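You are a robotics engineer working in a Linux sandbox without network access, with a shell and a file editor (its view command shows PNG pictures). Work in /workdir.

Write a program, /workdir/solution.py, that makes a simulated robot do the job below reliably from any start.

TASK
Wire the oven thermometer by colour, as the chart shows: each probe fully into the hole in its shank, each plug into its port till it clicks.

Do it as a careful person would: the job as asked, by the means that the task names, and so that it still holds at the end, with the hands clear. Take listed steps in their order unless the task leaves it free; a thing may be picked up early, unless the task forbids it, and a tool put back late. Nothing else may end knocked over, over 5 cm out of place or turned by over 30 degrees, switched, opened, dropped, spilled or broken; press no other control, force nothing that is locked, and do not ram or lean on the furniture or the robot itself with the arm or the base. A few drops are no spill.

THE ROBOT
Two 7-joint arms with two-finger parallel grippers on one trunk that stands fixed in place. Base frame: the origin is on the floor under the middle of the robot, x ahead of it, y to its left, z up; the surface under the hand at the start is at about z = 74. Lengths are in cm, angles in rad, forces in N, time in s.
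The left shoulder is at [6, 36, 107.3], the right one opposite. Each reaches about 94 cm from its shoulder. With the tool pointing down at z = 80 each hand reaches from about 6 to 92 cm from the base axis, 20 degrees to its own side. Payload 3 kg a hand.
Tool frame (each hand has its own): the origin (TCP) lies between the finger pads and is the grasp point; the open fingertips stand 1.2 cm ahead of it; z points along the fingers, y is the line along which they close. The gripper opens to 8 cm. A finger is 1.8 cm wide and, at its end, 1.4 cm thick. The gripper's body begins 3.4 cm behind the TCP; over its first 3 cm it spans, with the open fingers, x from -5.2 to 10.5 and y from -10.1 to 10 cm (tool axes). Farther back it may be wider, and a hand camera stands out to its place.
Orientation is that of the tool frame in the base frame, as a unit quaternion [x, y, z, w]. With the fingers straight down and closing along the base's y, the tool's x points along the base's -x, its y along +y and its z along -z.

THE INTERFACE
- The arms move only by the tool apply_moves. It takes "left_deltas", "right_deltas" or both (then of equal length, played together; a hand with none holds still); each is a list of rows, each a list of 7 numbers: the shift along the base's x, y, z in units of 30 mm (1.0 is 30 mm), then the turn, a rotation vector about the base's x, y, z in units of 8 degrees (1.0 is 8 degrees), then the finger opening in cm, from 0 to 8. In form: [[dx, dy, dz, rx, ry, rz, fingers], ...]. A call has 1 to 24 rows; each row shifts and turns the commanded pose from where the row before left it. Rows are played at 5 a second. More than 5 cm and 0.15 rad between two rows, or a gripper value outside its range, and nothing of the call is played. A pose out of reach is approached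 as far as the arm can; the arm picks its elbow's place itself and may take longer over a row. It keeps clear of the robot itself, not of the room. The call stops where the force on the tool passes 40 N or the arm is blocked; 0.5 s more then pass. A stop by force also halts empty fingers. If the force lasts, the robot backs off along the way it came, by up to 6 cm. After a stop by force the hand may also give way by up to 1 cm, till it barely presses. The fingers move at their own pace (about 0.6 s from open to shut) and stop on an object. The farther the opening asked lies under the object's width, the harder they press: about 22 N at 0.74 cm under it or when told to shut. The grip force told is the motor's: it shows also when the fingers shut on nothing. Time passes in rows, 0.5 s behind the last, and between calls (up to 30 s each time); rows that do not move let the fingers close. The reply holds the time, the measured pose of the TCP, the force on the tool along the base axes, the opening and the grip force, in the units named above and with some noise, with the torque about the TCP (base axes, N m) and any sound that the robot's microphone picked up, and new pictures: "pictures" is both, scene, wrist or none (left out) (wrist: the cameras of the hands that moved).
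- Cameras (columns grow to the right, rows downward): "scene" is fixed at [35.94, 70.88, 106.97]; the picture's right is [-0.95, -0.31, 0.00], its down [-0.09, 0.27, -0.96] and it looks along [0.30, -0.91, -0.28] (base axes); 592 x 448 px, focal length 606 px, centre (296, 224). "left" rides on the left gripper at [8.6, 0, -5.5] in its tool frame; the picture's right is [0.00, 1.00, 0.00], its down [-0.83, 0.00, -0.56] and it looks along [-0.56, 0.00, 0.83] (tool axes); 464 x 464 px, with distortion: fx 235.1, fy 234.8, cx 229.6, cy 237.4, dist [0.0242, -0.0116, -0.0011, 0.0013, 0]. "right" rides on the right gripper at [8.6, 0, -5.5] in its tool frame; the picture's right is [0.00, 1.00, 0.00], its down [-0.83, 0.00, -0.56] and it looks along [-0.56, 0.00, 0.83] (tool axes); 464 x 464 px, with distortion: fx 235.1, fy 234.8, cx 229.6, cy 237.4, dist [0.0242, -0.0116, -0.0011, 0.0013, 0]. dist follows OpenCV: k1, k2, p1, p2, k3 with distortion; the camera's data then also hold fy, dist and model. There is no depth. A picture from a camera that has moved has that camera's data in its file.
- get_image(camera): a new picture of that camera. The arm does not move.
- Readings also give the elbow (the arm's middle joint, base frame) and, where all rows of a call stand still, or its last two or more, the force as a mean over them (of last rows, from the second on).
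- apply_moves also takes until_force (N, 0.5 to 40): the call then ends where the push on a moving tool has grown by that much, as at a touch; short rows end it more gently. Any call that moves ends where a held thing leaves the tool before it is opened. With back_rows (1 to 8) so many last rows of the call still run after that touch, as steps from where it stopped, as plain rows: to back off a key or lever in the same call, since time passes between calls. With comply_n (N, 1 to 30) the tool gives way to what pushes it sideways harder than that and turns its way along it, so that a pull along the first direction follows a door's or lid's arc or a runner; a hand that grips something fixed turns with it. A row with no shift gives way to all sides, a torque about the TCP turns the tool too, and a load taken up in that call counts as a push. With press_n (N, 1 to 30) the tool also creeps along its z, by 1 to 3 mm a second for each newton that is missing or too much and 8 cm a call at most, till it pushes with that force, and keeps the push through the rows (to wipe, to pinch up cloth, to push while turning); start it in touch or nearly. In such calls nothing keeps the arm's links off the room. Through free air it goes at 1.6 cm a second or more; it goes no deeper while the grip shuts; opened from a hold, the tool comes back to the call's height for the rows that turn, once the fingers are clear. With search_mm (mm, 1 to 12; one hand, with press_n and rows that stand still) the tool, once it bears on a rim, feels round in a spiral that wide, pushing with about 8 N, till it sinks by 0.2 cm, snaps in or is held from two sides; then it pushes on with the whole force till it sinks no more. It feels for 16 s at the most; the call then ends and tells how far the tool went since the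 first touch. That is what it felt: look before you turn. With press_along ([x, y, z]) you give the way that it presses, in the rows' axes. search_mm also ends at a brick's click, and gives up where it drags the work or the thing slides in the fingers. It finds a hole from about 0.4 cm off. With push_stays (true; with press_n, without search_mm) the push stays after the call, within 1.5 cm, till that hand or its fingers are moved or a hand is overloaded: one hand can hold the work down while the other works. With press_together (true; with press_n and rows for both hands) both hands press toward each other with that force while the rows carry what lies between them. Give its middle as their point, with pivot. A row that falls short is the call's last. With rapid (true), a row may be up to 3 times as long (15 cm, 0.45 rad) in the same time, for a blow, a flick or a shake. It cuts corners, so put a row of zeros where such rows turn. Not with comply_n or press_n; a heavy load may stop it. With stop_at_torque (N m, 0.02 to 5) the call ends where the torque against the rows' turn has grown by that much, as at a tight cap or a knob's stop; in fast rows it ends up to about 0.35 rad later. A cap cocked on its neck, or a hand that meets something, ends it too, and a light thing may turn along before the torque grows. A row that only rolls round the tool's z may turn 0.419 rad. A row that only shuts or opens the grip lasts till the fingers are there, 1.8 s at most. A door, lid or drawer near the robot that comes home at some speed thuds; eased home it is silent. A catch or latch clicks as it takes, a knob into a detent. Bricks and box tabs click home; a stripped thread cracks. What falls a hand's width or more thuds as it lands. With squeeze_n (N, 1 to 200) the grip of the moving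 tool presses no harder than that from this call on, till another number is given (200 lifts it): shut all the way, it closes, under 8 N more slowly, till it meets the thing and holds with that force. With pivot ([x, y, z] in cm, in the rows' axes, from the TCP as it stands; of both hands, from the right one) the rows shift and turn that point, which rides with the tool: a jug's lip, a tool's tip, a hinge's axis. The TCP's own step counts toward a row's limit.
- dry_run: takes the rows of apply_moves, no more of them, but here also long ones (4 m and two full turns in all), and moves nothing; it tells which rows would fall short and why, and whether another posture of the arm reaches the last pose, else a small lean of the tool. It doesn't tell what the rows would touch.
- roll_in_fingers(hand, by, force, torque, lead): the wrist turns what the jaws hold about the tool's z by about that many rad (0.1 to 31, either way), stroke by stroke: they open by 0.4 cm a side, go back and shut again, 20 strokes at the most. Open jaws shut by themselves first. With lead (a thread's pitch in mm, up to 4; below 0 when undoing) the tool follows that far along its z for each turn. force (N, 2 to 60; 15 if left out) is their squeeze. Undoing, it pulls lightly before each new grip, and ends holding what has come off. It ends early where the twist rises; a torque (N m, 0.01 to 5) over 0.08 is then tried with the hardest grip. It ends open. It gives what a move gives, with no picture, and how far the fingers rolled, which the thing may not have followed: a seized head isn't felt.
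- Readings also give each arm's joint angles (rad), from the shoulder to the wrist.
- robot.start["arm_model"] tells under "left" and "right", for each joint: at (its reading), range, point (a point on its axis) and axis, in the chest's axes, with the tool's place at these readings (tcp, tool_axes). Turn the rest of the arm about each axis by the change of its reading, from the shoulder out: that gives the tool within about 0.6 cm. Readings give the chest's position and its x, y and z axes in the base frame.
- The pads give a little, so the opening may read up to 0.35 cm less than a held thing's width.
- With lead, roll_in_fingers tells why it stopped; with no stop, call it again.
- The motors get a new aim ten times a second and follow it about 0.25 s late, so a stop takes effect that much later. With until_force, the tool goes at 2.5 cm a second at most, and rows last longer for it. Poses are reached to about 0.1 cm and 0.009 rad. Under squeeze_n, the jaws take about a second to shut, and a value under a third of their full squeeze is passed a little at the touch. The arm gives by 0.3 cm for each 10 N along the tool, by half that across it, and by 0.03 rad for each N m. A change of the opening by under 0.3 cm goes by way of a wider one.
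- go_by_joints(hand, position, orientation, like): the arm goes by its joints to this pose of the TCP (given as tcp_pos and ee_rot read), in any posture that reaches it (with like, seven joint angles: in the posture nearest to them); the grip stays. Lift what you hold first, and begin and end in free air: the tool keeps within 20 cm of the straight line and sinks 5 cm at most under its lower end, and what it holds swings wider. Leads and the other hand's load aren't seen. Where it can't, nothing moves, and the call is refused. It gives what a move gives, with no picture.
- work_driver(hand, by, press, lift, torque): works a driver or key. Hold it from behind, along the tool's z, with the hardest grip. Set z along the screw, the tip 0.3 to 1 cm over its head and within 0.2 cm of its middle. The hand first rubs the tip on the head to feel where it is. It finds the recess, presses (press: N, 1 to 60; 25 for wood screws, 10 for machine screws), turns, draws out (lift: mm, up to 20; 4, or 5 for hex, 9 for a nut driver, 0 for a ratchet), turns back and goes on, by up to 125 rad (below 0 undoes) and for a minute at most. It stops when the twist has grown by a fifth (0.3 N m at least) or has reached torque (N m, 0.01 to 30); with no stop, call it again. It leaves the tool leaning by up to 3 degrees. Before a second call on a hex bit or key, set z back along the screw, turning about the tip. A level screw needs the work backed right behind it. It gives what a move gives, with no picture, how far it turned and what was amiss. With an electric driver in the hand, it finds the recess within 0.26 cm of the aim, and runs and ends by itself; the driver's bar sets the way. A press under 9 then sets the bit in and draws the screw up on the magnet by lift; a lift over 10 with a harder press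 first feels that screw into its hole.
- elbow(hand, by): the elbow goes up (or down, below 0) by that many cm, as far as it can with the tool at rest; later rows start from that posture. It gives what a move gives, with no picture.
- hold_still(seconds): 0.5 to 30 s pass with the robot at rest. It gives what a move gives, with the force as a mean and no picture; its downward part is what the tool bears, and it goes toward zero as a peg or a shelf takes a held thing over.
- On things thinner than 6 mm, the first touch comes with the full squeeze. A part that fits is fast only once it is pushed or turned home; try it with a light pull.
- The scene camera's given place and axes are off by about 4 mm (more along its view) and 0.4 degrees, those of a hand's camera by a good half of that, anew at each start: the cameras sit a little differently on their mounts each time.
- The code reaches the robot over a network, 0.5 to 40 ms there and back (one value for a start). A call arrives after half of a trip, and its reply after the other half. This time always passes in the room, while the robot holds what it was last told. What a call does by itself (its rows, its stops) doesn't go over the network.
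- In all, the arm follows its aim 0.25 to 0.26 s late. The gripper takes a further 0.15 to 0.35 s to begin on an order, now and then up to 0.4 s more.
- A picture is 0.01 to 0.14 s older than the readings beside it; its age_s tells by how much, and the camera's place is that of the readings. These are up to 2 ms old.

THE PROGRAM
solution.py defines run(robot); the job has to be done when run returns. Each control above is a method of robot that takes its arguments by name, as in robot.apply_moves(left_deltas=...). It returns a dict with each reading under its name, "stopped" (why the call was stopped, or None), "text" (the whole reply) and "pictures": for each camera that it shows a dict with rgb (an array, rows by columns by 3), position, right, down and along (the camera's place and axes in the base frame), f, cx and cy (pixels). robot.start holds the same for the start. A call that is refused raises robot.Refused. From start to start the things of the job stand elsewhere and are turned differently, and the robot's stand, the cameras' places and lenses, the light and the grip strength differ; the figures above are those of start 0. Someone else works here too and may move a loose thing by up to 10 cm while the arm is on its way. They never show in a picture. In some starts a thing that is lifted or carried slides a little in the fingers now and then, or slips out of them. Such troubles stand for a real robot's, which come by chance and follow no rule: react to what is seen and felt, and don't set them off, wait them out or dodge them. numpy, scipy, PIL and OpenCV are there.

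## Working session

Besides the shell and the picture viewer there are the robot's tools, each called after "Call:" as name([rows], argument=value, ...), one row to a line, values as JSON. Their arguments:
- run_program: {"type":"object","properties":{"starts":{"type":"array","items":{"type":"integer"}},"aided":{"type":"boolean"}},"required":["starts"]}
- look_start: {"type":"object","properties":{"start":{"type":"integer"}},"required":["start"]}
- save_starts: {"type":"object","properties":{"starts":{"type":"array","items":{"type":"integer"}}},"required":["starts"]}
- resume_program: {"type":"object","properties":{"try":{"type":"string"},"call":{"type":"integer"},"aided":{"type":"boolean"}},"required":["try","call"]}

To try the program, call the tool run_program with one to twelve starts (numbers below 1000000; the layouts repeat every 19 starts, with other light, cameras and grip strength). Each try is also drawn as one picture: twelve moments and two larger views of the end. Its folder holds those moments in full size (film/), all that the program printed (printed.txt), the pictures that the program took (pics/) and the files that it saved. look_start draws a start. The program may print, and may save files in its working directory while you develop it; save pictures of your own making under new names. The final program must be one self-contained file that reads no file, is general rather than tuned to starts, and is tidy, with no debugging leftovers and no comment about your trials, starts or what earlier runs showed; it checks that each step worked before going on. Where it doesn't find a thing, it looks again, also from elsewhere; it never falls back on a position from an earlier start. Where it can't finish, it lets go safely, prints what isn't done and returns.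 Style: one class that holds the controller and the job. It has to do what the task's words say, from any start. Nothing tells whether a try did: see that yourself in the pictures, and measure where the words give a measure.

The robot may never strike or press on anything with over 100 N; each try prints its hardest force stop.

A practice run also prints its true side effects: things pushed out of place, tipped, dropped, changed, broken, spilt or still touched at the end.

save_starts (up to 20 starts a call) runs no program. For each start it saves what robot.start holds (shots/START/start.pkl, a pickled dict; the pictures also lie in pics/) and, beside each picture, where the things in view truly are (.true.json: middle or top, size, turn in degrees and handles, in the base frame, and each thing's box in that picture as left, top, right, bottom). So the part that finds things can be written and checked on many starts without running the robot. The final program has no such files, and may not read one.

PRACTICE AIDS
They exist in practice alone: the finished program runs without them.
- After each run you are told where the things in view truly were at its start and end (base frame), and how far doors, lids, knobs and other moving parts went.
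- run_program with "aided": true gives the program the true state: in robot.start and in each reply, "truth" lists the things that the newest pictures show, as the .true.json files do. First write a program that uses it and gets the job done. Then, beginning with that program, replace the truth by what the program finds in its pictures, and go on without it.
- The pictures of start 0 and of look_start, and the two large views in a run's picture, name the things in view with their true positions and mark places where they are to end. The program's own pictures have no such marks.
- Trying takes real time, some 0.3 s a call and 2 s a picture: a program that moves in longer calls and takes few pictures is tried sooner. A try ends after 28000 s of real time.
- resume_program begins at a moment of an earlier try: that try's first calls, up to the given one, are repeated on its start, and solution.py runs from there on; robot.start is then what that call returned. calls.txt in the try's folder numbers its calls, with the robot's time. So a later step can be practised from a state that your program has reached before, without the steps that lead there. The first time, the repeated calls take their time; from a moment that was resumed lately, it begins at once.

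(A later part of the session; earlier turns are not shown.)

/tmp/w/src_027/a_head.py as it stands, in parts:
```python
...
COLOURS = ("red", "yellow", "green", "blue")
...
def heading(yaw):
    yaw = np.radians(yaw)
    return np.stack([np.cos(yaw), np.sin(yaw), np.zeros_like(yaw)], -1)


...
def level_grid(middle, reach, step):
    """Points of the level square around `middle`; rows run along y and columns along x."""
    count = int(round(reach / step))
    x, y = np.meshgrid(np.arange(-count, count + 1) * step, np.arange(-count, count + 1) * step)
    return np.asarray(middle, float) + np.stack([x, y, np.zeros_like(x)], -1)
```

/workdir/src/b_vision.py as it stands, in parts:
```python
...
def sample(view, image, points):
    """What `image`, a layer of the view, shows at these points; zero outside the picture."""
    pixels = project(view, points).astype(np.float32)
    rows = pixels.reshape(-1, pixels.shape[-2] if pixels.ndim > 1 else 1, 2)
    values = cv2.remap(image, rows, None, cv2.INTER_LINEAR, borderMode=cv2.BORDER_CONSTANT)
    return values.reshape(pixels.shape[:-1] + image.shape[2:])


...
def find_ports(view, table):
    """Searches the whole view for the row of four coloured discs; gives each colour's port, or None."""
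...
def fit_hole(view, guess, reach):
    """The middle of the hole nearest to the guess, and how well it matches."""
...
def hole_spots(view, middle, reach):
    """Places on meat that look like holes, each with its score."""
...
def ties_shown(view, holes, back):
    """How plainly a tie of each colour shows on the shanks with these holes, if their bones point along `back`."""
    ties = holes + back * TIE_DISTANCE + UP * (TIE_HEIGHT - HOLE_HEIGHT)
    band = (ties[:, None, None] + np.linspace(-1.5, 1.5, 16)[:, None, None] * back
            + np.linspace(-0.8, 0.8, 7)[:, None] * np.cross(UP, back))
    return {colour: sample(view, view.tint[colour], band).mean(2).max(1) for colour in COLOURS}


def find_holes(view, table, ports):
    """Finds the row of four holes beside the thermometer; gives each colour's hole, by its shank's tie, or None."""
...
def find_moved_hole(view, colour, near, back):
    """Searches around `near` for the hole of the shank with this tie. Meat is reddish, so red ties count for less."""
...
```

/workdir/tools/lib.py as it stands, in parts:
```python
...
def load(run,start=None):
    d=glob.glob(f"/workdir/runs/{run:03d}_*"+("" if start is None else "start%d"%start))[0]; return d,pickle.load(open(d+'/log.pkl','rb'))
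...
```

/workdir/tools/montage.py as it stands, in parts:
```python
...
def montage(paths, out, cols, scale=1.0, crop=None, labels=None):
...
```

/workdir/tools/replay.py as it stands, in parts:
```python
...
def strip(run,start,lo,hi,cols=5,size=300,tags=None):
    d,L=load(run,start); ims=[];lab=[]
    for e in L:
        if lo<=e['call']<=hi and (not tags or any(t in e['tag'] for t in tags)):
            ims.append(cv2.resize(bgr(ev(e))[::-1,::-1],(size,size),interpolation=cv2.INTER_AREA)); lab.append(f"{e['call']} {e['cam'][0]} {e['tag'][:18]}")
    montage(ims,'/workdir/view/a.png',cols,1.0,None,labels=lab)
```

```bash
cd /workdir && for f in tools/dev.py tools/replay.py tools/crops.py tools/resume.py tools/brief.py tools/moved.py tools/lib.py tools/top.py tools/build.sh tools/pairs.py; do echo "#### $f"; cat $f; done; ls runs | tail -15
```

```text
#### tools/dev.py


# ======================================================================== development only
import pickle, time, traceback, sys
np.set_printoptions(precision=2, suppress=True, linewidth=220)
DEV = SimpleNamespace(log=[], truth={}, calls=0, job=None, out=None, maps=0)
CAP = 1500
def dev_held(job, hand, view, peg):
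    DEV.log[-1]['held'] = peg
def dev_watch(job, hand, held):
    tcp, axes = job.tcp(hand), job.axes(hand)
    DEV.log[-1]['watch'] = changed(held, shoulder=tcp + axes @ held.shoulder, way=axes @ held.way)
def _fmt(a):
    if isinstance(a, (float, np.floating)): return f"{a:.2f}"
    if isinstance(a, (tuple, list)): return "(" + " ".join(_fmt(x) for x in a) + ")"
    return str(a)
def dev(*a):
    t = DEV.job.reading["time"] if DEV.job else 0
    DEV.out.write(f"[{DEV.calls} {t:.0f}s] " + " ".join(_fmt(x) for x in a) + "\n"); DEV.out.flush()
def dev_view(job, hand, reply):
    DEV.log.append(dict(call=DEV.calls, tag=sys._getframe(2).f_code.co_name + "<" + sys._getframe(3).f_code.co_name, cam=hand, pic=reply["pictures"][hand], truth=reply.get("truth"),
                        read={k: v for k, v in reply.items() if k not in ("pictures", "text", "truth")}, mount=job.mount[hand].copy(),
                        table=job.table, ports=job.ports and {k: v.copy() for k, v in job.ports.items()}, holes=job.holes and {k: v.copy() for k, v in job.holes.items()}, seated=set(job.seated), lying=dict(job.lying)))
def dev_error(peg):
    t = DEV.truth.get(peg.colour + " " + peg.kind)
    if t is None: return ""
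    c = peg.shoulder - peg.way * (0.7 if peg.kind == "probe" else 1.1)
    return f"err{c - t['centre']} tilt{t['tilt']} yaw{t['yaw']}"
def dev_calibrated(job):
    dev("calibrated table", job.table, job.row()[0], np.array(list(job.holes.values())).ravel())
def dev_map(job, view):
    im = np.ascontiguousarray(sample(view, view.rgb, job.map_grid)[..., ::-1].astype(np.uint8))
    im[job.clutter] = im[job.clutter] // 2 + np.array([100, 0, 100], np.uint8); c = job.cords.any(-1); im[c] = im[c] // 2 + 120
    for p in job.lying.values():
        a, b = [tuple(((p.shoulder + p.way * k - job.map_grid[0, 0])[:2] / job.MAP_STEP).astype(int)) for k in (METAL[p.kind], -GRIP[p.kind])]
        cv2.line(im, a, b, (0, 0, 0), 1)
    cv2.imwrite(f"map_{DEV.calls:03d}.jpg", im)
class Spy:
    def __init__(s, robot): s._r = robot
    def __getattr__(s, name):
        f = getattr(s._r, name)
        if name in ("start", "Refused"): return f
        def call(**kw):
            DEV.calls += 1
            if DEV.job.reading['time'] > CAP: raise RuntimeError('time cap')
            rep = f(**kw)
            if rep.get("truth") is not None and rep.get("pictures"):
                for t in rep["truth"]:
                    o = DEV.truth.get(t["name"])
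                    if o and "centre" in t and any(k in t["name"] for k in ("shank", "thermometer")) and distance(o["centre"], t["centre"]) > 0.6: dev("MOVED", t["name"], np.subtract(t["centre"], o["centre"]))
                    DEV.truth[t["name"]] = t
            if rep.get("stopped") and "until_force" not in kw and "press_n" not in kw: dev("STOP", rep["stopped"][:200])
            heard = [l for l in rep["text"].split("\n") if "heard" in l]
            if heard and "snap" not in heard[0]: dev("HEARD", heard)
            return rep
        return call
def run(robot):
    DEV.out = open("dev.txt", "w")
    DEV.job = job = Wiring(Spy(robot))
    try:
        job.work()
    except Exception:
        print(traceback.format_exc()[-300:]); DEV.out.write(traceback.format_exc())
    finally:
        dev("end cpu", time.process_time())
        pickle.dump(DEV.log, open("log.pkl", "wb"))
#### tools/replay.py
__name__='x'
exec(open('/workdir/tools/top.py').read())
exec(open('/workdir/src/d_job.py').read())
import re
def dev(*a): pass
def job_at(L,call):
    """Wiring as it was just after the look of this call; maps rebuilt from search and inspect views."""
    J=Wiring(SimpleNamespace(start={'chest position':[0,0,107.3]}))
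    for e in L:
        if e['call']>call: break
        if e['holes']:
            J.ports,J.holes,J.table,J.lying=e['ports'],e['holes'],e['table'],dict(e['lying']); J.seated={k:True for k in e['seated']}
            if any(k in e['tag'] for k in('<search','inspect')): J.update_map(ev(e))
            last=e
    J.reading=last['read']
    return J,last
def found(d):
    for l in open(d+'/dev.txt'):
        w=l.split()
        if len(w)>4 and w[2]=='found':
            m=re.search(r'\[([^\]]*)\] (\S+)',l.split('] ',1)[1]); sh=np.array(list(map(float,m.group(1).split())))
            yield int(w[0][1:]),SimpleNamespace(colour=w[3],kind=w[4],shoulder=sh,way=-heading(float(m.group(2))),rating=float(w[6])),l
def strip(run,start,lo,hi,cols=5,size=300,tags=None):
    d,L=load(run,start); ims=[];lab=[]
    for e in L:
        if lo<=e['call']<=hi and (not tags or any(t in e['tag'] for t in tags)):
            ims.append(cv2.resize(bgr(ev(e))[::-1,::-1],(size,size),interpolation=cv2.INTER_AREA)); lab.append(f"{e['call']} {e['cam'][0]} {e['tag'][:18]}")
    montage(ims,'/workdir/view/a.png',cols,1.0,None,labels=lab)
#### tools/crops.py
exec(open('/workdir/tools/replay.py').read())
def crop(e,p,half=5,size=330):
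    v=ev(e); c=project(v,np.array(p)); r=int(half*v.focal[0]/distance(v.eye,p))
    im=bgr(v); im=cv2.copyMakeBorder(im,400,400,400,400,0); x,y=(c+400).round().astype(int)
    return cv2.resize(im[y-r:y+r,x-r:x+r][::-1,::-1],(size,size),interpolation=cv2.INTER_CUBIC)
def hovers(run):
    for d in sorted(glob.glob(f'/workdir/runs/{run:03d}_*')):
        L=pickle.load(open(d+'/log.pkl','rb'))
        for i,e in enumerate(L):
            if e['tag'].startswith('set_in') and len(e['seated'])<4 and i+1<len(L) and 'watch' in L[i+1]:
                yield int(d.split('start')[-1]),e,L[i+1],L[i+1]['watch']
#### tools/resume.py
# resume.py RUN START CALL 'code': dev build whose run() restores the logged state and executes code (job, held = last held peg)
import sys; A=sys.argv[1:]
exec(open('/workdir/tools/replay.py').read())
import base64,zlib,subprocess
d,L=load(int(A[0]),int(A[1])); call=int(A[2]); J,e=job_at(L,call)
st={k:v for k,v in vars(J).items() if k not in('robot','reading','map_grid','clutter_gap','cord_gap')}
st['mount']={h:[x for x in L if x['cam']==h][-1]['mount'] for h in HANDS}
W=[x for x in L if 'watch' in x]; w=min(W,key=lambda x:abs(x['call']-call))
hand=other_hand(w['cam']); held=in_tool(w['watch'],np.array(w['read'][hand+'_tcp_pos']),Rotation.from_quat(w['read'][hand+'_ee_rot']).as_matrix())
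S0=pickle.load(open('/workdir/shots/0/start.pkl','rb'))
blob=base64.b64encode(zlib.compress(pickle.dumps((st,held,J.map_grid[240,240],{h:S0[h+'_joint angles'] for h in HANDS})))).decode()
subprocess.run(['/workdir/tools/build.sh','dev'])
s=open('/workdir/solution.py').read()
code='\n'.join('        '+l for l in A[3].split('\n'))
s=s.replace('        job.work()\n',f'''        import base64, zlib, __main__
        st, held, mid, home = pickle.loads(zlib.decompress(base64.b64decode("{blob}")))
        vars(job).update(st); job.map_grid = level_grid(mid, 60, job.MAP_STEP); job.taken = held
        job.clutter_gap, job.cord_gap = (cv2.distanceTransform((~m).astype(np.uint8), cv2.DIST_L2, 5) * job.MAP_STEP for m in (job.clutter, job.cords.any(-1)))
        job.reading = dict(robot.start)
        for h in HANDS:
            job.opening[h] = 0.0 if job.reading[h + "_finger_force"] > 5 else round(job.reading[h + "_grip_width"], 1) - 0.1; robot.start[h + "_joint angles"] = home[h]
        globals()["CAP"] += job.reading["time"]
{code}
''')
open('/workdir/solution.py','w').write(s)
#### tools/brief.py
import sys,glob,re
for d in sorted(glob.glob(f'/workdir/runs/{int(sys.argv[1]):03d}_*')):
    if len(sys.argv)>2 and not d.endswith('start'+sys.argv[2]): continue
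    print('==',d.split('/')[-1]); row=[]
    for l in open(d+'/dev.txt'):
        l=l.rstrip(); k=l.split()[2] if l.startswith('[') and len(l.split())>2 else ''
        n=re.findall(r'-?\d+\.?\d*',l.split('] ',1)[-1]); c=l.split()[0][1:] if l else ''
        if k=='found': w=l.split(); row.append(f"{c}:{w[3][0]}{w[4][1]} {w[6]}"+(' CROWD' if max(map(float,re.search(r'crowding \[(.*?)\]',l).group(1).split()))>.4 else '')+(' NOTFLAT' if 'flat False' in l else ''))
        elif k=='relocate': row.append('reloc'+('' if ' True ' in l else 'FAIL')+n[-1])
        elif k=='took': row.append(f'took{n[0]}')
        elif k=='held': row.append(f'p{float(n[1])-45:+.1f}b{n[2]}')
        elif k=='fitheld': row.append('fit'+(f'{n[0]}/{n[1]}/{n[2]}' if n else 'None'))
        elif k=='watch': row.append(f'W{n[0]}/{abs(float(n[1])):.0f}/{float(n[2]):.0f}')
        elif k=='aimed': row.append(f'aim{(float(n[0])**2+float(n[1])**2)**.5:.2f}')
        elif k=='ahead': row.append(f'{c}:AHEAD'+(f'{float(n[0]):.1f}({float(n[1]):.0f},{float(n[2]):.0f})' if n else 'None'))
        elif k=='socket': row.append(f'sock{n[0]}/{(float(n[1])**2+float(n[2])**2)**.5:.2f}')
        elif k=='met': row.append(f'met{n[2]}')
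        elif k in('searched','pushed','pressed'): row.append(f'{k[:4]}({(float(n[0])**2+float(n[1])**2)**.5:.2f},{n[2]},{float(n[-1]):.0f}N)')
        elif k=='RESULT': print(' '.join(row),l.split()[1],'' if l.endswith('True True') else 'FAILED '+l[-12:]); row=[]
        elif k in('fit','crowding','posture'): pass
        elif k in('lift','carry'): row.append(k[0].upper()+'/'.join('%.0f'%float(x) for x in n))
        elif k=='ease': row.append('e%.0f'%sum(float(x)**2 for x in n)**.5)
        elif k=='calibrated': print('table',n[0])
        elif k=='trace': row.append(f'T{n[2]}' if float(n[0])>.73 else 'T-')
        elif k=='uncover': row.append('' if l.endswith('()') else '<'+l+'>')
        elif k=='depth': row.append('depth')
        else: row.append('<'+l[:int(sys.argv[3]) if len(sys.argv)>3 else 130]+'>')
    print(' '.join(row))
#### tools/moved.py
exec(open('/workdir/tools/lib.py').read())
for run in map(int,sys.argv[1:]):
    for d in sorted(glob.glob(f'/workdir/runs/{run:03d}_*')):
        L=pickle.load(open(d+'/log.pkl','rb')); first={};last={}
        for e in L:
            for t in e['truth'] or []:
                if 'centre' in t: first.setdefault(t['name'],t); last[t['name']]=t
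        out=[]
        for n,t in first.items():
            if any(k in n for k in('probe','plug')): continue
            dd=distance(t['centre'],last[n]['centre']); dy=wrapped((last[n].get('yaw') or 0)-(t.get('yaw') or 0)); dt=(last[n].get('tilt') or 0)-(t.get('tilt') or 0)
            if dd>0.3 or abs(dy)>3 or abs(dt)>3: out.append(f'{n[:12]} {dd:.1f}cm {dy:.0f}deg tilt{dt:.0f}')
        e=L[10]; p=L[-1]['ports']; h=[x for x in L if x['holes']][5]['holes']
        print(d.split('/')[-1], 'yport-rhole',(p['yellow']-h['red'])[:2].round(1), 'gport-bhole',(p['green']-h['blue'])[:2].round(1), '|', '; '.join(out))
#### tools/lib.py
import sys,os,pickle,json,glob,time
import numpy as np, cv2
np.set_printoptions(precision=2,suppress=True,linewidth=200)
exec('\n'.join(open(f).read() for f in sorted(glob.glob('/workdir/src/[a-c]_*.py'))))
sys.path.insert(0,'/workdir/tools')
from montage import montage
def vw(pic,read,h,mount=np.zeros(6)):
    return make_view(pic,np.array(read[h+'_tcp_pos']),Rotation.from_quat(read[h+'_ee_rot']).as_matrix(),read[h+'_grip_width'],mount)
def start_views(n):
    S=pickle.load(open(f'/workdir/shots/{n}/start.pkl','rb')); T={}
    for f in glob.glob(f'/workdir/shots/{n}/pics/*.true.json'):
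        for t in json.load(open(f))['things']: T[t['name']]=t
    return {h:vw(S['pictures'][h],S,h) for h in HANDS},T
def draw_peg(im,view,peg,col=(255,255,255),s=1):
    a,b,c=[tuple(np.round(project(view,peg.shoulder+peg.way*k)*s).astype(int)) for k in (METAL[peg.kind],0,-GRIP[peg.kind])]
    cv2.line(im,a,b,(255,0,255),1); cv2.line(im,b,c,col,1); cv2.putText(im,f'{peg.kind[:2]}{peg.rating:.2f}',(c[0]+4,c[1]),0,.4,col,1)
def bgr(view): return np.ascontiguousarray(view.rgb[...,::-1].astype(np.uint8))
def dev(*a): print(*a)
def load(run,start=None):
    d=glob.glob(f"/workdir/runs/{run:03d}_*"+("" if start is None else "start%d"%start))[0]; return d,pickle.load(open(d+'/log.pkl','rb'))
def ev(e): return vw(e['pic'],e['read'],e['cam'],e['mount'])
def at(L,call): return min(L,key=lambda e:abs(e['call']-call))
def show(items,cols=4,scale=1.0,crop=None):
    E=[]
    for run,start,calls in items:
        d,L=load(run,start); E+=[(start,at(L,c)) for c in calls]
    montage([e['pic']['rgb'][...,::-1].copy() for _,e in E],'/workdir/view/a.png',cols,scale,crop,labels=[f"s{s} {e['call']} {e['tag']}" for s,e in E])
#### tools/top.py
exec(open('/workdir/tools/lib.py').read())
def topdown(e,reach=34,step=0.14,cy=0,z=0.5,cx=3):
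    v=ev(e); mid=np.mean(list(e['ports'].values()),0)
    g=level_grid([mid[0]+cx,mid[1]+cy,e['table']+z],reach,step)
    im=sample(v,v.rgb,g)[...,::-1].astype(np.uint8)
    return np.ascontiguousarray(im.transpose(1,0,2)[::-1,::-1])
if __name__=='__main__':
    # top.py N_SEATED RUN [RUN..]: first search view with that many seated
    n=int(sys.argv[1]); ims=[];lab=[]
    for run in map(int,sys.argv[2:]):
        for d in sorted(glob.glob(f'/workdir/runs/{run:03d}_*')):
            L=pickle.load(open(d+'/log.pkl','rb'))
            E=[e for e in L if e['tag'].startswith('look_at<search') and len(e['seated'])==n]
            if E: e=E[0]; ims.append(topdown(e,22,0.17,cy=12 if e['cam']=='left' else -12,cx=4)); lab.append(d.split('/')[-1])
    montage(ims,'/workdir/view/a.png',6,1.0,None,labels=lab)
#### tools/build.sh
#!/bin/bash
# build.sh dev | final
cd /workdir
if [ "$1" = final ]; then cat src/[a-d]_*.py | grep -v '# DEV$' > solution.py; else cat src/[a-d]_*.py tools/dev.py > solution.py; fi
python3 -m py_compile solution.py && wc -l solution.py
#### tools/pairs.py
exec(open('/workdir/tools/crops.py').read())
def pairs(run):
    """every hover pair: start, key, own entry, side entry, socket, last (True if the peg went in right after)"""
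    for d in sorted(glob.glob(f'/workdir/runs/{run:03d}_*')):
        L=pickle.load(open(d+'/log.pkl','rb')); out=[]
        final={}
        for e in L:
            for t in e['truth'] or []:
                if 'centre' in t: final[t['name']]=t
        for i,e in enumerate(L):
            if e['tag'].startswith('set_in') and i+1<len(L) and 'watch' in L[i+1]:
                w=L[i+1]['watch']; key=(w.colour,w.kind)
                out.append(SimpleNamespace(run=run,start=int(d.split('start')[-1]),key=key,own=e,side=L[i+1],socket=(e['holes'] if w.kind=='probe' else e['ports'])[w.colour],peg=w,last=True,
                     z=final.get(' '.join(key),{}).get('centre',[0,0,0])[2]))
        for a,b in zip(out,out[1:]):
            if a.key==b.key: a.last=False
        for p in out:
            for e in (p.own,p.side): e['truth']=None
        yield from out
024_start70
025_start70
026_start41
027_start108
027_start40
027_start45
027_start49
027_start50
027_start52
027_start54
027_start56
027_start58
027_start60
027_start77
027_start89
```

```bash
cd /workdir && python3 tools/brief.py 27 54 200; sed -n 1,45p runs/027_start54/dev.txt | cut -c1-230; cat runs/027_start54/printed.txt; ls runs/027_start54
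```

```text
== 027_start54
table 74.01
 33:rr 0.90 reloc1.11 L2 45:rr 0.96 took1.14 C17/-45/5 T- W26/115/4 fit0.76/0.64/0.70 p+0.3b3.07 sock0.36/1.35 sock0.32/0.71 sock0.36/1.35 C17/-45/0 T-1.7 W26/115/5 fit0.75/0.63/0.67 p+0.5b3.09 sock0.34/1.33 sock0.30/0.66 sock0.34/1.33 aim0.01 met1.00 push(0.11,1.04,1N) push(0.06,4.50,-0N) e1 <[82 153s] regripped [-0.03 -0.08 -5.56] False [-0.5 -0.2 -0.3]> e1 157s] FAILED e True False
 93:yr 0.75 CROWD reloc1.10 L2 105:yr 0.92 took1.14 C17/24/19 T- W29/78/4 fit0.55/0.54/1.05 p+0.5b2.90 sock0.85/0.03 aim0.06 met1.36 push(0.05,3.69,2N) e1 235s] 
 depth 142:br 0.71 reloc1.11 L2 154:br 0.82 took1.11 C17/45/5 T- W26/115/4 fit0.72/0.45/1.57 p+1.2b2.85 sock0.86/0.06 aim0.09 met1.35 push(0.03,3.56,2N) e1 326s] 
181:gr 0.87 reloc1.13 L2 193:gr 0.97 took1.16 C17/7/19 T- W29/102/6 fit0.74/0.58/3.56 p+3.3b2.86 sock0.83/0.04 aim0.04 met0.01 C17/7/0 T- W29/102/6 fit0.75/0.56/1.19 p+4.0b2.87 sock0.87/0.03 aim0.06 met0.04 C17/7/0 T- W29/102/6 fit0.72/0.61/-2.90 p+1.4b2.93 sock0.89/0.01 aim0.08 met1.44 push(0.11,3.60,1N) e1 430s] 
 252:yl 0.92 CROWD reloc1.11 L2 264:yl 0.79 took1.17 C11/-62/5 T- W26/115/6 fit0.69/0.63/-0.46 p+0.1b2.00 sock1.00/0.02 aim0.10 met0.16 sear(0.06,1.41,1N) e1 510s] 
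 292:rl 0.91 took1.13 C11/-62/5 T2.7 W26/115/6 fit0.67/0.58/0.43 p+0.2b1.82 sock1.00/0.04 aim0.06 met0.48 push(0.06,1.45,0N) e1 556s] 
 324:gl 0.89 CROWD reloc1.13 L2 336:gl 0.95 reloc1.25 L2 348:gl 0.98 took1.12 C11/62/5 T- W26/115/6 fit0.65/0.62/2.97 p+0.8b1.89 sock1.00/0.00 aim0.07 met0.15 sear(0.03,1.29,0N) e2 658s] 
374:bl 0.77 reloc1.23 L2 386:bl 0.83 took1.12 C11/62/5 T- W26/115/6 fit0.67/0.46/2.83 p+1.1b1.94 sock1.00/0.06 aim0.07 met0.48 push(0.07,1.41,0N) e2 721s] 
<[410 726s] review ((red probe))> <[413 733s] review ()> <[414 736s] end cpu 27.87>
[26 50s] fit [7 7 7 5 7 7 7 7 6 6 6 7] [0.08 0.17 0.4 ] [ 0.19  0.01  0.59 -0.11  0.06 -0.02 -0.12  0.04  0.27  0.31  0.23  0.3 ]
[26 50s] calibrated table 74.01 [60.27  0.84 77.21] [ 70.43   8.94  79.91  71.99   3.27  79.95  71.63  -3.51  79.95  71.27 -10.3   79.94]
[29 59s] uncover red ()
[33 66s] found red probe 0 0.90 [69.24 27.98 74.63] 28.25 err[-0.04  0.02  0.03] tilt90 yaw118.0 crowding [0. 0. 0. 0.] flat True handy False
[33 66s] crowding [0.  0.  0.  0.  0.  0.  0.  0.1 0.7 0.7 0.7 0.7 0.7 0.7 0.7 0.6 0.5 0.4 0.6 0.9 1.  1. ] [0.  0.  0.  0.  0.  0.  0.  0.1 0.2 0.2 0.2 0.1 0.  0.  0.  0.  0.  0.  0.  0.  0.  0. ]
[38 75s] relocate -3.90 ([72.68 29.83 75.47] 28.25 0) ([58.15 26.18 75.53] 5.00 0) True 1.11
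[38 75s] lift 1.80
[45 88s] found red probe 0 0.96 [54.34 25.89 74.63] 4.86 err[-0.07  0.05  0.03] tilt90 yaw95.0 crowding [0.04 0.06 0.06 0.05] flat True handy True
[50 94s] took 1.14 0.95 [ 1.51 -0.02  2.9 ] [ 0.71 -0.01  0.71] err[-0.11  0.    0.03] tilt90 yaw95.0
[52 97s] carry 17.12 -45 5
[55 103s] trace 0.57 [-0.5 -0.3  0.4  0.9  0.5 -0.3]
[56 103s] watch 26 115 4.49
[59 111s] fitheld (0.76 0.64 0.70 [-0.04 -0.02  0.05] err[-0.02 -0.02 -0.06] tilt1 yaw44.0)
[59 111s] held 0.76 45.27 3.07 1.14
[59 111s] socket 0.36 [-0.9  -1.01  0.  ]
[59 111s] socket 0.32 [ 0.08 -0.71  0.  ]
[59 111s] socket 0.36 [-0.9  -1.01  0.  ]
[66 122s] carry 17.07 -45 0
[68 127s] trace 0.90 [-1.9 -1.7 -1.4 -1.1 -0.5 -0.1]
[69 127s] watch 26 115 4.53
[72 134s] fitheld (0.75 0.63 0.67 [-0.04  0.04 -0.02] err[-0.02  0.01 -0.05] tilt0 yaw45.0)
[72 134s] held 0.75 45.48 3.09 1.14
[72 134s] socket 0.34 [-0.88 -1.    0.  ]
[72 134s] socket 0.30 [ 0.15 -0.64  0.  ]
[72 134s] socket 0.34 [-0.88 -1.    0.  ]
[74 137s] aimed [-0.01  0.    0.27]
[75 140s] met [-0.04 -0.06] 1.00 [-1.2 -0.6  0.5]
[76 142s] pushed [-0.   -0.11] 1.04 False [-0.2 -0.6  1. ]
[77 146s] pushed [-0.   -0.06] 4.50 False [-0.9 -0.1 -0.2]
[78 147s] ease [-0.2 -0.4 -0.3]
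[82 153s] regripped [-0.03 -0.08 -5.56] False [-0.5 -0.2 -0.3]
[83 154s] ease [-0.1  0.2 -0.5]
[85 157s] RESULT red probe True False
[87 161s] uncover yellow ()
[93 171s] found yellow probe 0 0.75 [50.56 16.66 74.63] 16.39 err[-0.07  0.05  0.03] tilt90 yaw109.0 crowding [0.88 0.87 0.9  0.24] flat True handy True
[93 171s] crowding [0.9 0.9 0.9 0.9 0.4 0.1 0.1 0.1 0.1 0.1 0.1 0.1 0.1 0.1 0.1 0.1 0.  0.  0.1 0.1 0.1 0.1] [0.  0.  0.  0.  0.  0.  0.1 0.1 0.1 0.  0.1 0.  0.  0.  0.  0.  0.  0.  0.1 0.1 0.1 0.1]
[98 182s] relocate -0.30 ([50.85 16.74 75.47] 16.39 0) ([41.08 15.36 75.53] 5.00 0) True 1.10
[98 182s] lift 1.80
[105 195s] found yellow probe 0 0.92 [40.84 15.41 74.63] 3.89 err[-0.07  0.05  0.03] tilt90 yaw95.0 crowding [0.07 0.07 0.07 0.07] flat True handy True
[110 201s] took 1.14 0.96 [ 1.41 -0.05  2.71] [ 0.7  -0.02  0.71] err[-0.07 -0.01  0.03] tilt90 yaw95.0
[112 203s] carry 16.96 23.87 19
[115 212s] trace 0.17 [-3.5 -3.3 -2.6 -2.7 -3.5 -3.5]
[116 212s] watch 29 78 4.40
[119 221s] fitheld (0.55 0.54 1.05 [-0.02 -0.11  0.01] err[-0.03  0.06 -0.04] tilt1 yaw113.0)
[119 221s] held 0.55 45.47 2.90 1.14
Not done: the red probe is in, but may not be fully home.
calls.txt
dev.txt
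film
film.png
log.pkl
map_031.jpg
map_089.jpg
map_091.jpg
map_136.jpg
map_179.jpg
map_250.jpg
map_290.jpg
map_322.jpg
map_372.jpg
pics
printed.txt
solution.py
```

```bash
cd /workdir && python3 -c "
exec(open('tools/crops.py').read())
strip(27,54,20,110,cols=5,size=380)
d,L=load(27,54)
print([(e['call'],e['tag']) for e in L if e['call']<120])
"
```

```text
[(3, 'look_at<calibrate'), (5, 'look_at<calibrate'), (7, 'look_at<calibrate'), (9, 'look_at<calibrate'), (11, 'look_at<calibrate'), (13, 'look_at<calibrate'), (16, 'look_at<calibrate'), (18, 'look_at<calibrate'), (20, 'look_at<calibrate'), (22, 'look_at<calibrate'), (24, 'look_at<calibrate'), (26, 'look_at<calibrate'), (29, 'look_at<uncover'), (31, 'look_at<search'), (33, 'look_at<inspect'), (45, 'inspect<sight'), (50, 'take<fetch'), (55, 'shed_cord<set_in'), (58, 'side_view<set_in'), (61, 'look_at<check_sockets'), (63, 'look_at<check_sockets'), (65, 'look_at<check_sockets'), (68, 'shed_cord<set_in'), (71, 'side_view<set_in'), (87, 'look_at<uncover'), (89, 'look_at<search'), (91, 'look_at<search'), (93, 'inspect<sight'), (105, 'inspect<sight'), (110, 'take<fetch'), (115, 'shed_cord<set_in'), (118, 'side_view<set_in')]
```

View /workdir/view/a.png

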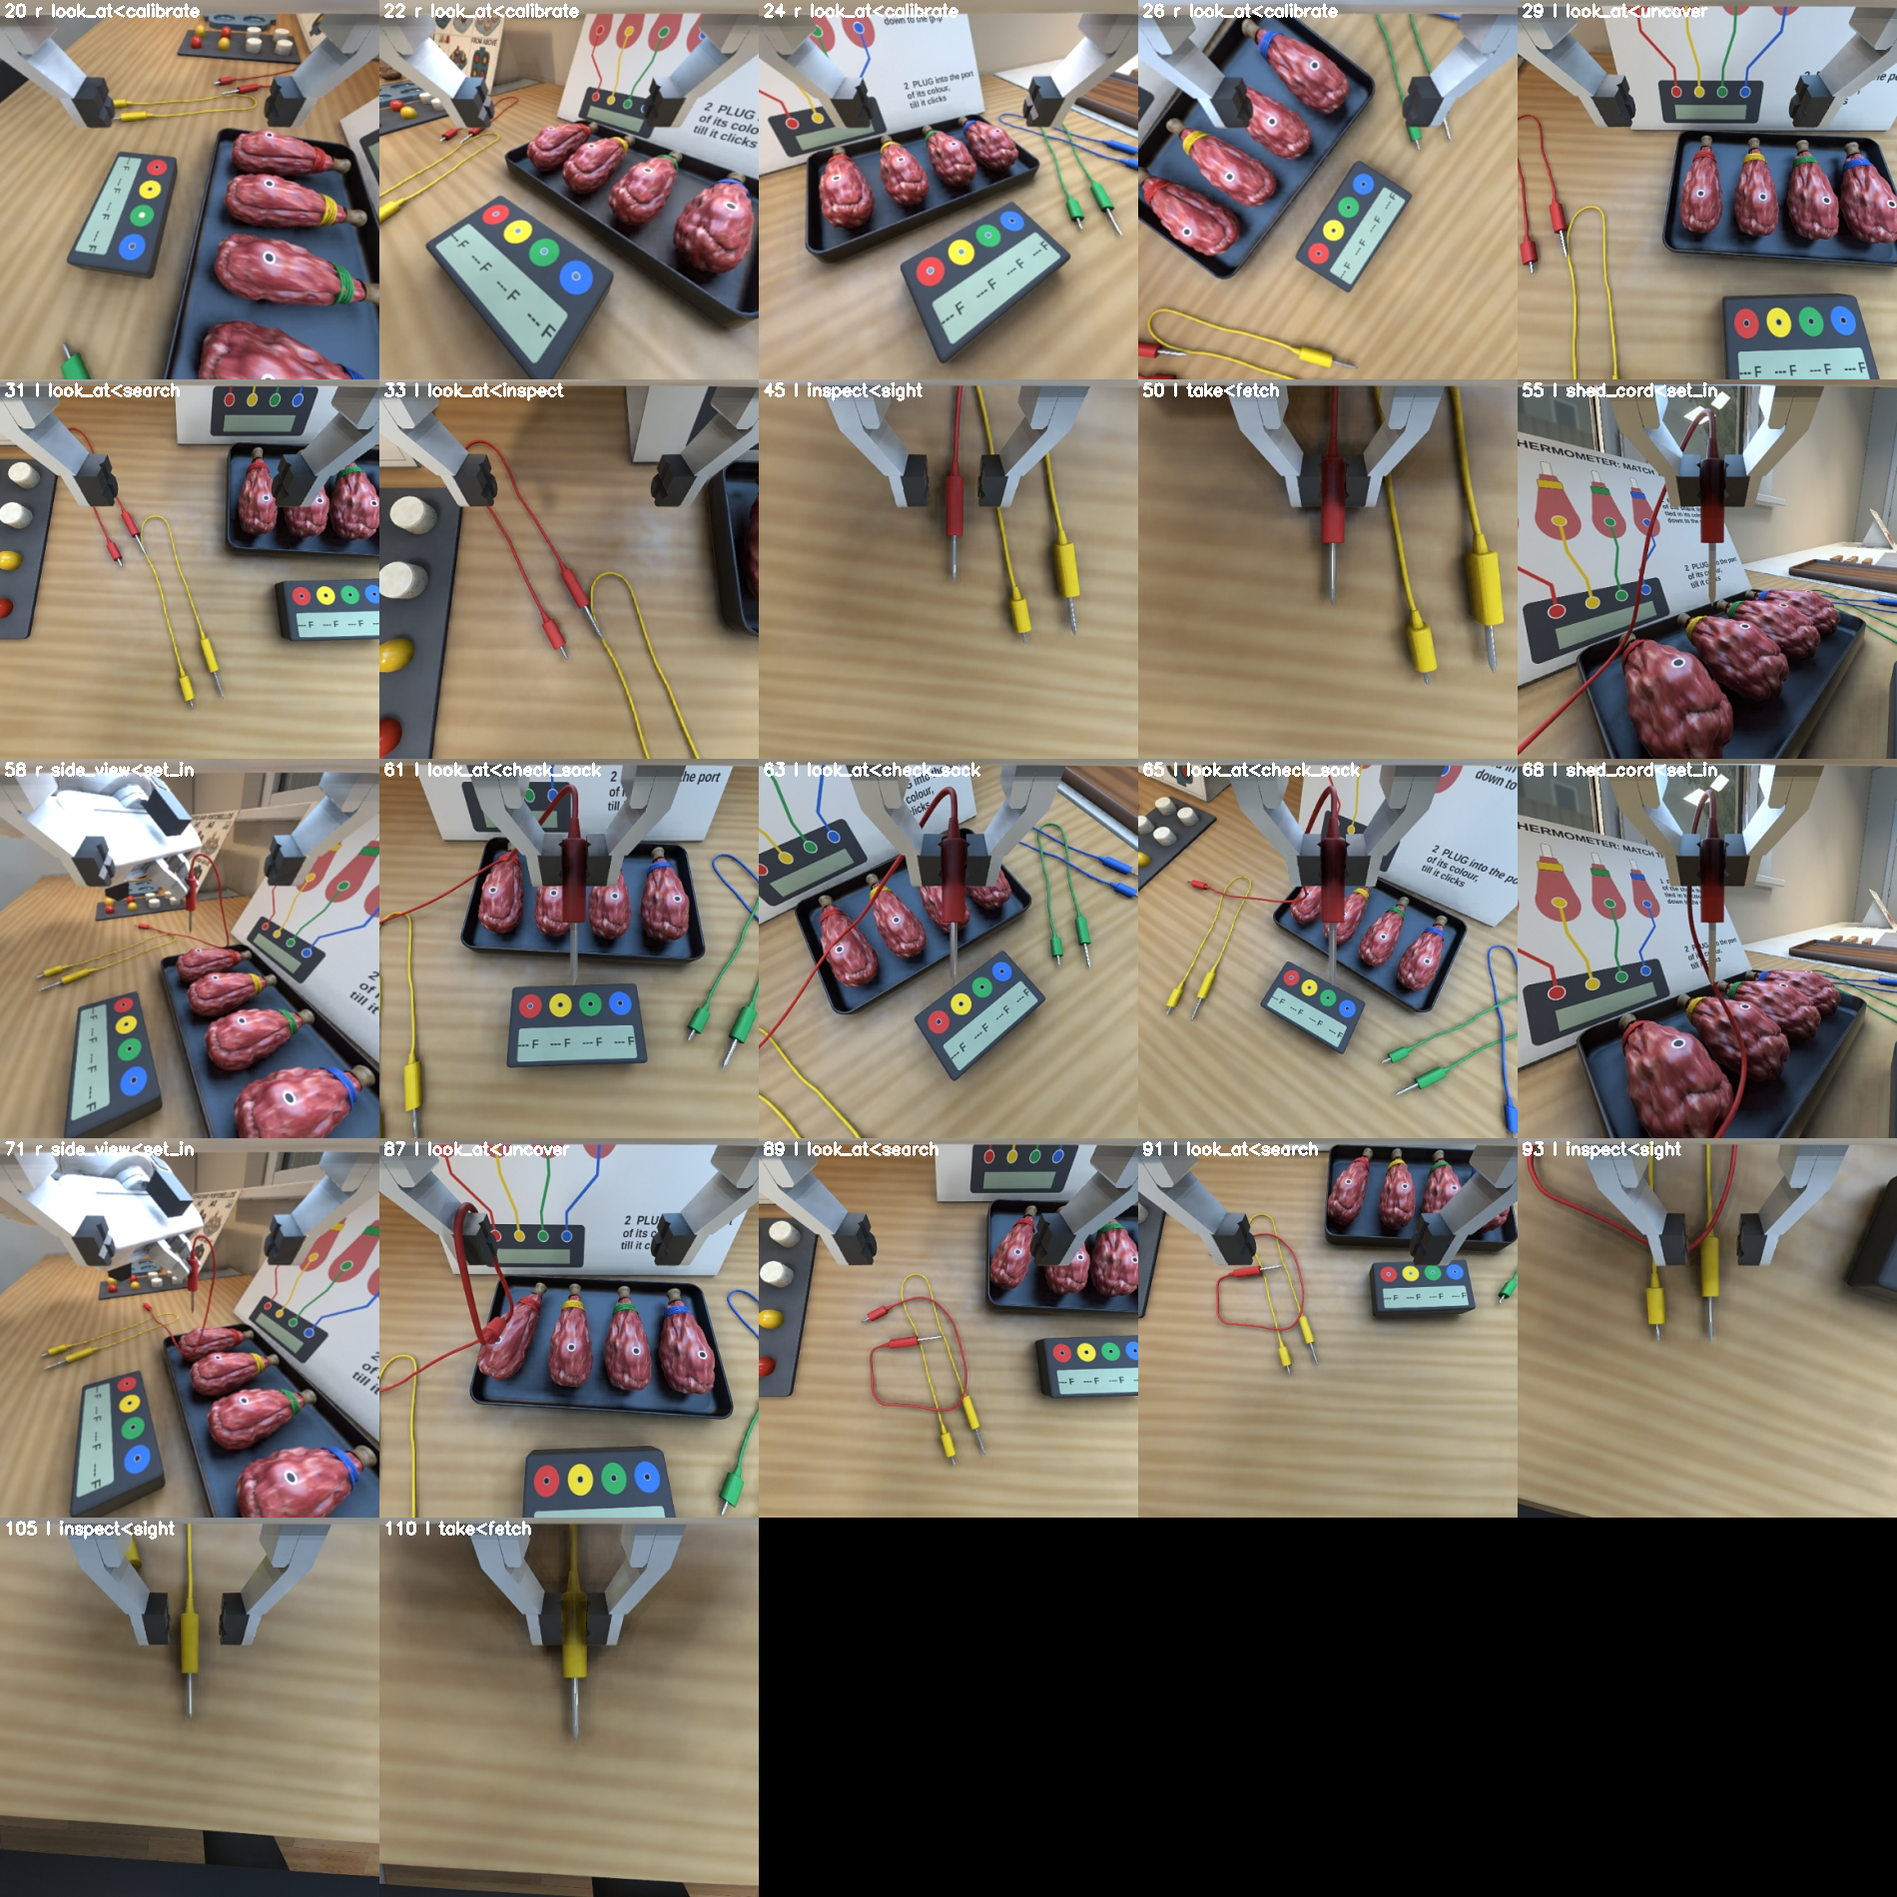

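```bash
cd /workdir && python3 -c "
exec(open('tools/crops.py').read())
d,L=load(27,54)
ims=[];lab=[]
for e in L[:20]:
    if e['call']<=65 and ('calibrate' in e['tag'] or 'check' in e['tag'] or 'uncover' in e['tag']):
        v=ev(e); 
        v=vw(e['pic'],e['read'],e['cam'],[x for x in L if x['cam']==e['cam']][-1]['mount'])
        g=level_grid([72.3,10,79.93],4.5,0.03); im=sample(v,v.rgb,g)[...,::-1].astype(np.uint8).copy()
        ims.append(im); lab.append(str(e['call']))
montage(ims,'view/b.png',5,1.0,None,labels=lab)
print([t for t in L[0]['truth'] if 'shank' in t['name']])
"
```

```text
[{'name': 'yellow-tied lamb shank', 'centre': [75.1, 3.2, 77.2], 'size': [13.5, 5.5, 5.5], 'yaw': -3.0, 'tilt': 0, 'foot_top_z': [74.4, 79.9]}, {'name': 'green-tied lamb shank', 'centre': [74.7, -3.6, 77.2], 'size': [13.5, 5.5, 5.5], 'yaw': -3.0, 'tilt': 0, 'foot_top_z': [74.4, 79.9]}]
```

View /workdir/view/b.png

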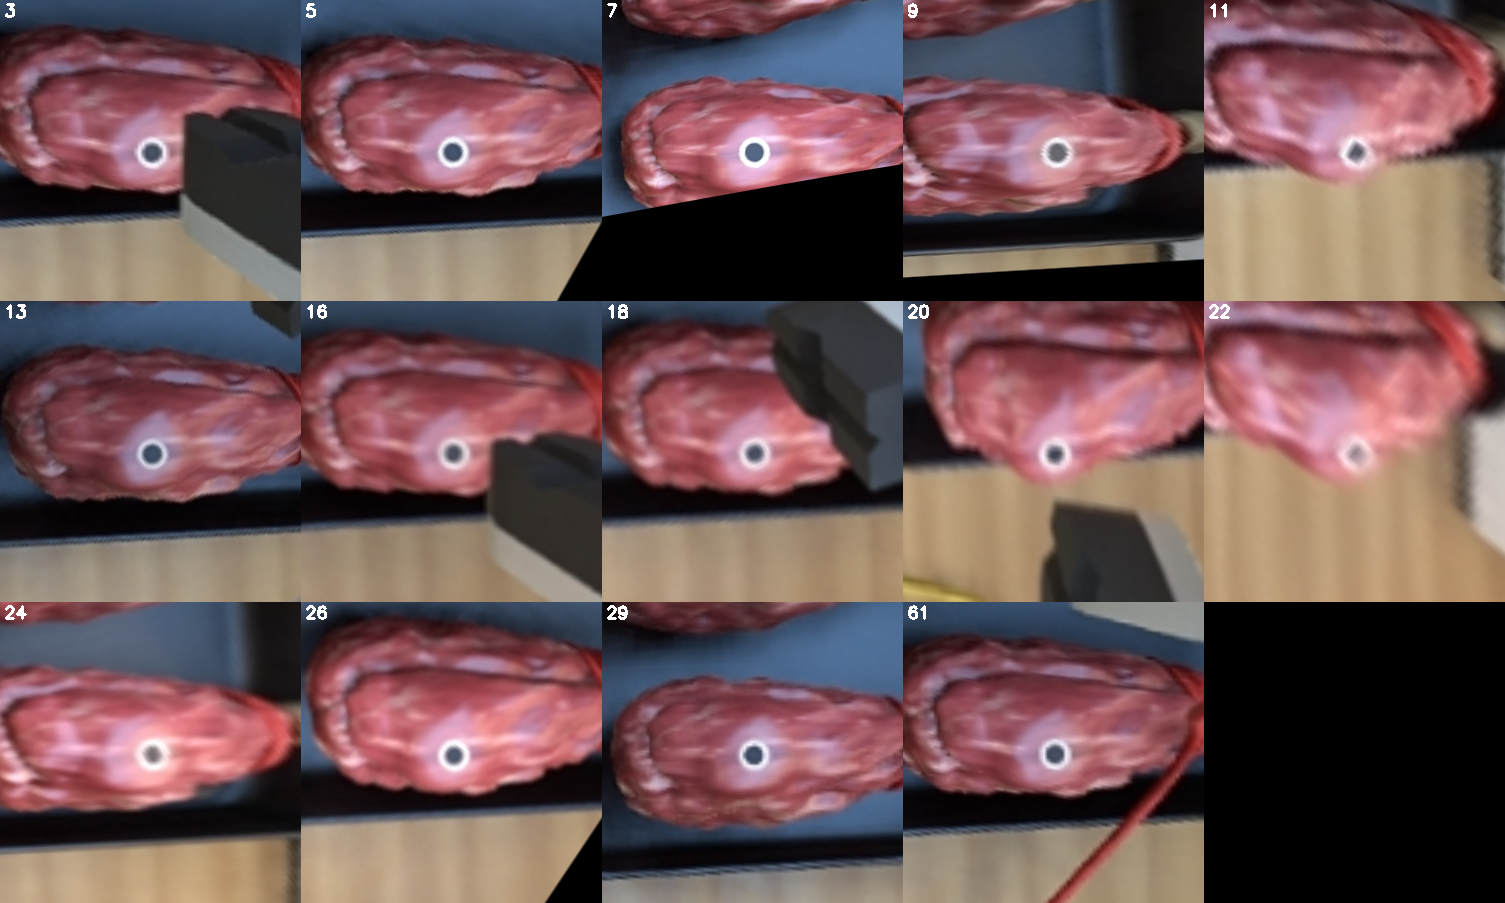

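```bash
cd /workdir && python3 -c "
exec(open('tools/crops.py').read())
d,L=load(27,54)
for e in L[:12]:
    v=ev(e); P=find_ports(v,74.0)
    if not P: print(e['call'],'noports'); continue
    near=np.array([*np.mean(list(P.values()),0)[:2],79.9])
    print(e['call'],[(s[0][:2].round(1),round(float(s[1]),2)) for s in hole_spots(v,near,28)][:8]); H=find_holes(v,74.0,P); print('   ',H and np.array(list(H.values()))[:,:2].ravel())
for c in (61,63,65):
    e=at(L,c); v=ev(e); print(c,fit_hole(v,e['holes']['red'],1.8), fit_hole(v,np.array([72.35,10.05,79.93]),.8), find_moved_hole(v,'red',e['holes']['red'],heading(-3.0)))
    for place,score in hole_spots(v,e['holes']['red'],13)[:4]:
        shown = [ties_shown(v, place[None], heading(-3.0 + turn)) for turn in range(-24, 25, 8)]
        print('    ',place,score,{tie: round(float(max(one[tie][0] for one in shown)),2) for tie in COLOURS})
"
```

```text
3 [(array([71.8, -3.9]), 0.8), (array([72.1,  3.2]), 0.79), (array([ 71.4, -10.9]), 0.78), (array([70.4,  8.9]), 0.39), (array([68., -5.]), 0.37), (array([74.3,  3.2]), 0.35), (array([74. , -3.5]), 0.35), (array([70. ,  7.3]), 0.34)]
    [ 70.43   8.94  72.11   3.18  71.79  -3.86  71.39 -10.9 ]
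5 [(array([ 71.3, -10.6]), 0.81), (array([72.4, 10.4]), 0.79), (array([72. ,  3.4]), 0.78), (array([71.7, -3.6]), 0.77), (array([70.6,  9.2]), 0.39), (array([70. , -7.3]), 0.38), (array([ 73.6, -10.1]), 0.35), (array([75. ,  2.2]), 0.34)]
    [ 72.43  10.42  72.03   3.38  71.71  -3.58  71.31 -10.62]
7 [(array([71.7, -3.6]), 0.82), (array([ 71.3, -10.6]), 0.82), (array([72.1,  3.5]), 0.74), (array([72.5, 10.5]), 0.71), (array([70.7,  0.3]), 0.42), (array([72.1, -8.1]), 0.36), (array([74.4,  3.8]), 0.36), (array([69.3,  8.8]), 0.36)]
    [ 72.45  10.51  72.05   3.47  71.65  -3.57  71.25 -10.61]
9 [(array([72.5, 10.2]), 0.79), (array([72.2,  3.2]), 0.76), (array([71.8, -3.9]), 0.51), (array([74.3,  4.9]), 0.39), (array([76.5,  9.7]), 0.39), (array([67.2, -1.9]), 0.38), (array([72.3,  8.1]), 0.37), (array([ 71.4, -10.9]), 0.37)]
    [ 72.5   10.23  72.18   3.19  71.78  -3.85  71.38 -10.89]
11 [(array([ 71.5, -10.9]), 0.74), (array([71.9, -3.9]), 0.72), (array([72.2,  3.1]), 0.67), (array([72.6, 10.1]), 0.64), (array([86.8, 12.8]), 0.42), (array([74.2,  9.6]), 0.4), (array([ 73.5, -10.5]), 0.39), (array([67.2, -9.7]), 0.36)]
    [ 72.65  10.12  72.25   3.08  71.93  -3.88  71.53 -10.92]
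13 [(array([ 71.7, -11. ]), 0.8), (array([72.1, -3.9]), 0.8), (array([72.8, 10.2]), 0.77), (array([72.5,  3.1]), 0.74), (array([70.5, -7.4]), 0.4), (array([71.8, -7.5]), 0.37), (array([70.9,  9. ]), 0.36), (array([69.9, -4.2]), 0.36)]
    None
16 [(array([71.9, -3.6]), 0.83), (array([72.2,  3.4]), 0.83), (array([ 71.5, -10.5]), 0.8), (array([68.1, -4.7]), 0.4), (array([87.5, 13.6]), 0.38), (array([74.3,  3.4]), 0.36), (array([69.8, -3.9]), 0.36), (array([74.1, -3.2]), 0.35)]
    None
18 [(array([72.2,  3.4]), 0.85), (array([72.5, 10.4]), 0.82), (array([71.9, -3.5]), 0.8), (array([ 71.5, -10.4]), 0.8), (array([69.7, -3.9]), 0.46), (array([72.6,  7.3]), 0.38), (array([70.7,  9.1]), 0.38), (array([ 69.4, -10.6]), 0.37)]
    [ 71.46 -10.44  72.18   3.4   71.86  -3.48  72.5   10.36]
20 [(array([71.7, -3.5]), 0.8), (array([72. ,  3.4]), 0.79), (array([60.9,  3.6]), 0.38), (array([70.8,  6.3]), 0.38), (array([70.4,  2.1]), 0.37), (array([70.4,  0.2]), 0.36), (array([77.3,  2.1]), 0.36), (array([70.7,  8.7]), 0.35)]
    None
22 [(array([71.9, -3.5]), 0.8), (array([ 71.6, -10.4]), 0.78), (array([72.6, 10.5]), 0.73), (array([72.3,  3.5]), 0.69), (array([ 66.6, -11.5]), 0.43), (array([ 73.5, -10.2]), 0.36), (array([73.7, -3.5]), 0.36), (array([73.8,  3.1]), 0.36)]
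    [ 72.61  10.46  72.29   3.5   71.89  -3.46  71.57 -10.42]
24 [(array([72.5, 10.2]), 0.82), (array([72.2,  3.3]), 0.78), (array([71.9, -3.7]), 0.75), (array([ 71.6, -10.6]), 0.59), (array([74.4, 10.2]), 0.36), (array([67.4, -8.5]), 0.36), (array([67.6, -2.1]), 0.36), (array([68. ,  4.9]), 0.35)]
    [ 72.49  10.25  72.17   3.29  71.93  -3.67  71.61 -10.63]
26 [(array([72.5, 10.2]), 0.82), (array([72.1,  3.4]), 0.79), (array([71.8, -3.5]), 0.78), (array([ 71.5, -10.4]), 0.78), (array([69.8, -3.9]), 0.46), (array([70.7,  8.9]), 0.41), (array([ 73.8, -10. ]), 0.37), (array([ 69.5, -10.7]), 0.36)]
    None
61 (array([70.41,  8.9 , 79.91]), 0.4006941020488739) (array([72.35, 10.06, 79.93]), 0.8832903504371643) [70.43  8.94 79.91]
     [72.35 10.06 79.91] 0.87167305 {'red': 0.86, 'yellow': 0.04, 'green': 0.02, 'blue': 0.39}
     [71.63 -3.54 79.91] 0.6591804 {'red': 0.4, 'yellow': 0.0, 'green': 0.03, 'blue': 0.6}
     [74.51  9.98 79.91] 0.400975 {'red': 0.24, 'yellow': 0.01, 'green': 0.02, 'blue': 0.35}
     [70.43  8.94 79.91] 0.37325975 {'red': 0.89, 'yellow': 0.0, 'green': 0.02, 'blue': 0.38}
63 (array([70.48,  9.04, 79.91]), 0.3785887658596039) (array([72.34, 10.07, 79.93]), 0.8523533344268799) [70.43  8.94 79.91]
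     [72.35 10.06 79.91] 0.8592054 {'red': 0.89, 'yellow': 0.02, 'green': 0.0, 'blue': 0.58}
     [72.03  3.26 79.91] 0.8031857 {'red': 0.67, 'yellow': 0.4, 'green': 0.02, 'blue': 0.6}
     [74.59 10.06 79.91] 0.3845033 {'red': 0.01, 'yellow': 0.01, 'green': 0.0, 'blue': 0.5}
     [77.71  8.38 79.91] 0.37026164 {'red': 0.0, 'yellow': 0.0, 'green': 0.19, 'blue': 0.34}
65 (array([70.53,  8.9 , 79.91]), 0.38945868611335754) (array([71.89, 10.7 , 79.93]), 0.3322760760784149) [70.43  8.94 79.91]
     [71.63 -3.46 79.91] 0.6828874 {'red': 0.32, 'yellow': 0.0, 'green': 0.96, 'blue': 0.6}
     [68.83  3.66 79.91] 0.38002458 {'red': 0.91, 'yellow': 0.0, 'green': 0.0, 'blue': 0.59}
     [70.51  8.94 79.91] 0.36433062 {'red': 0.93, 'yellow': 0.0, 'green': 0.01, 'blue': 0.47}
     [73.95 -3.38 79.91] 0.36295646 {'red': 0.01, 'yellow': 0.0, 'green': 0.0, 'blue': 0.59}
```

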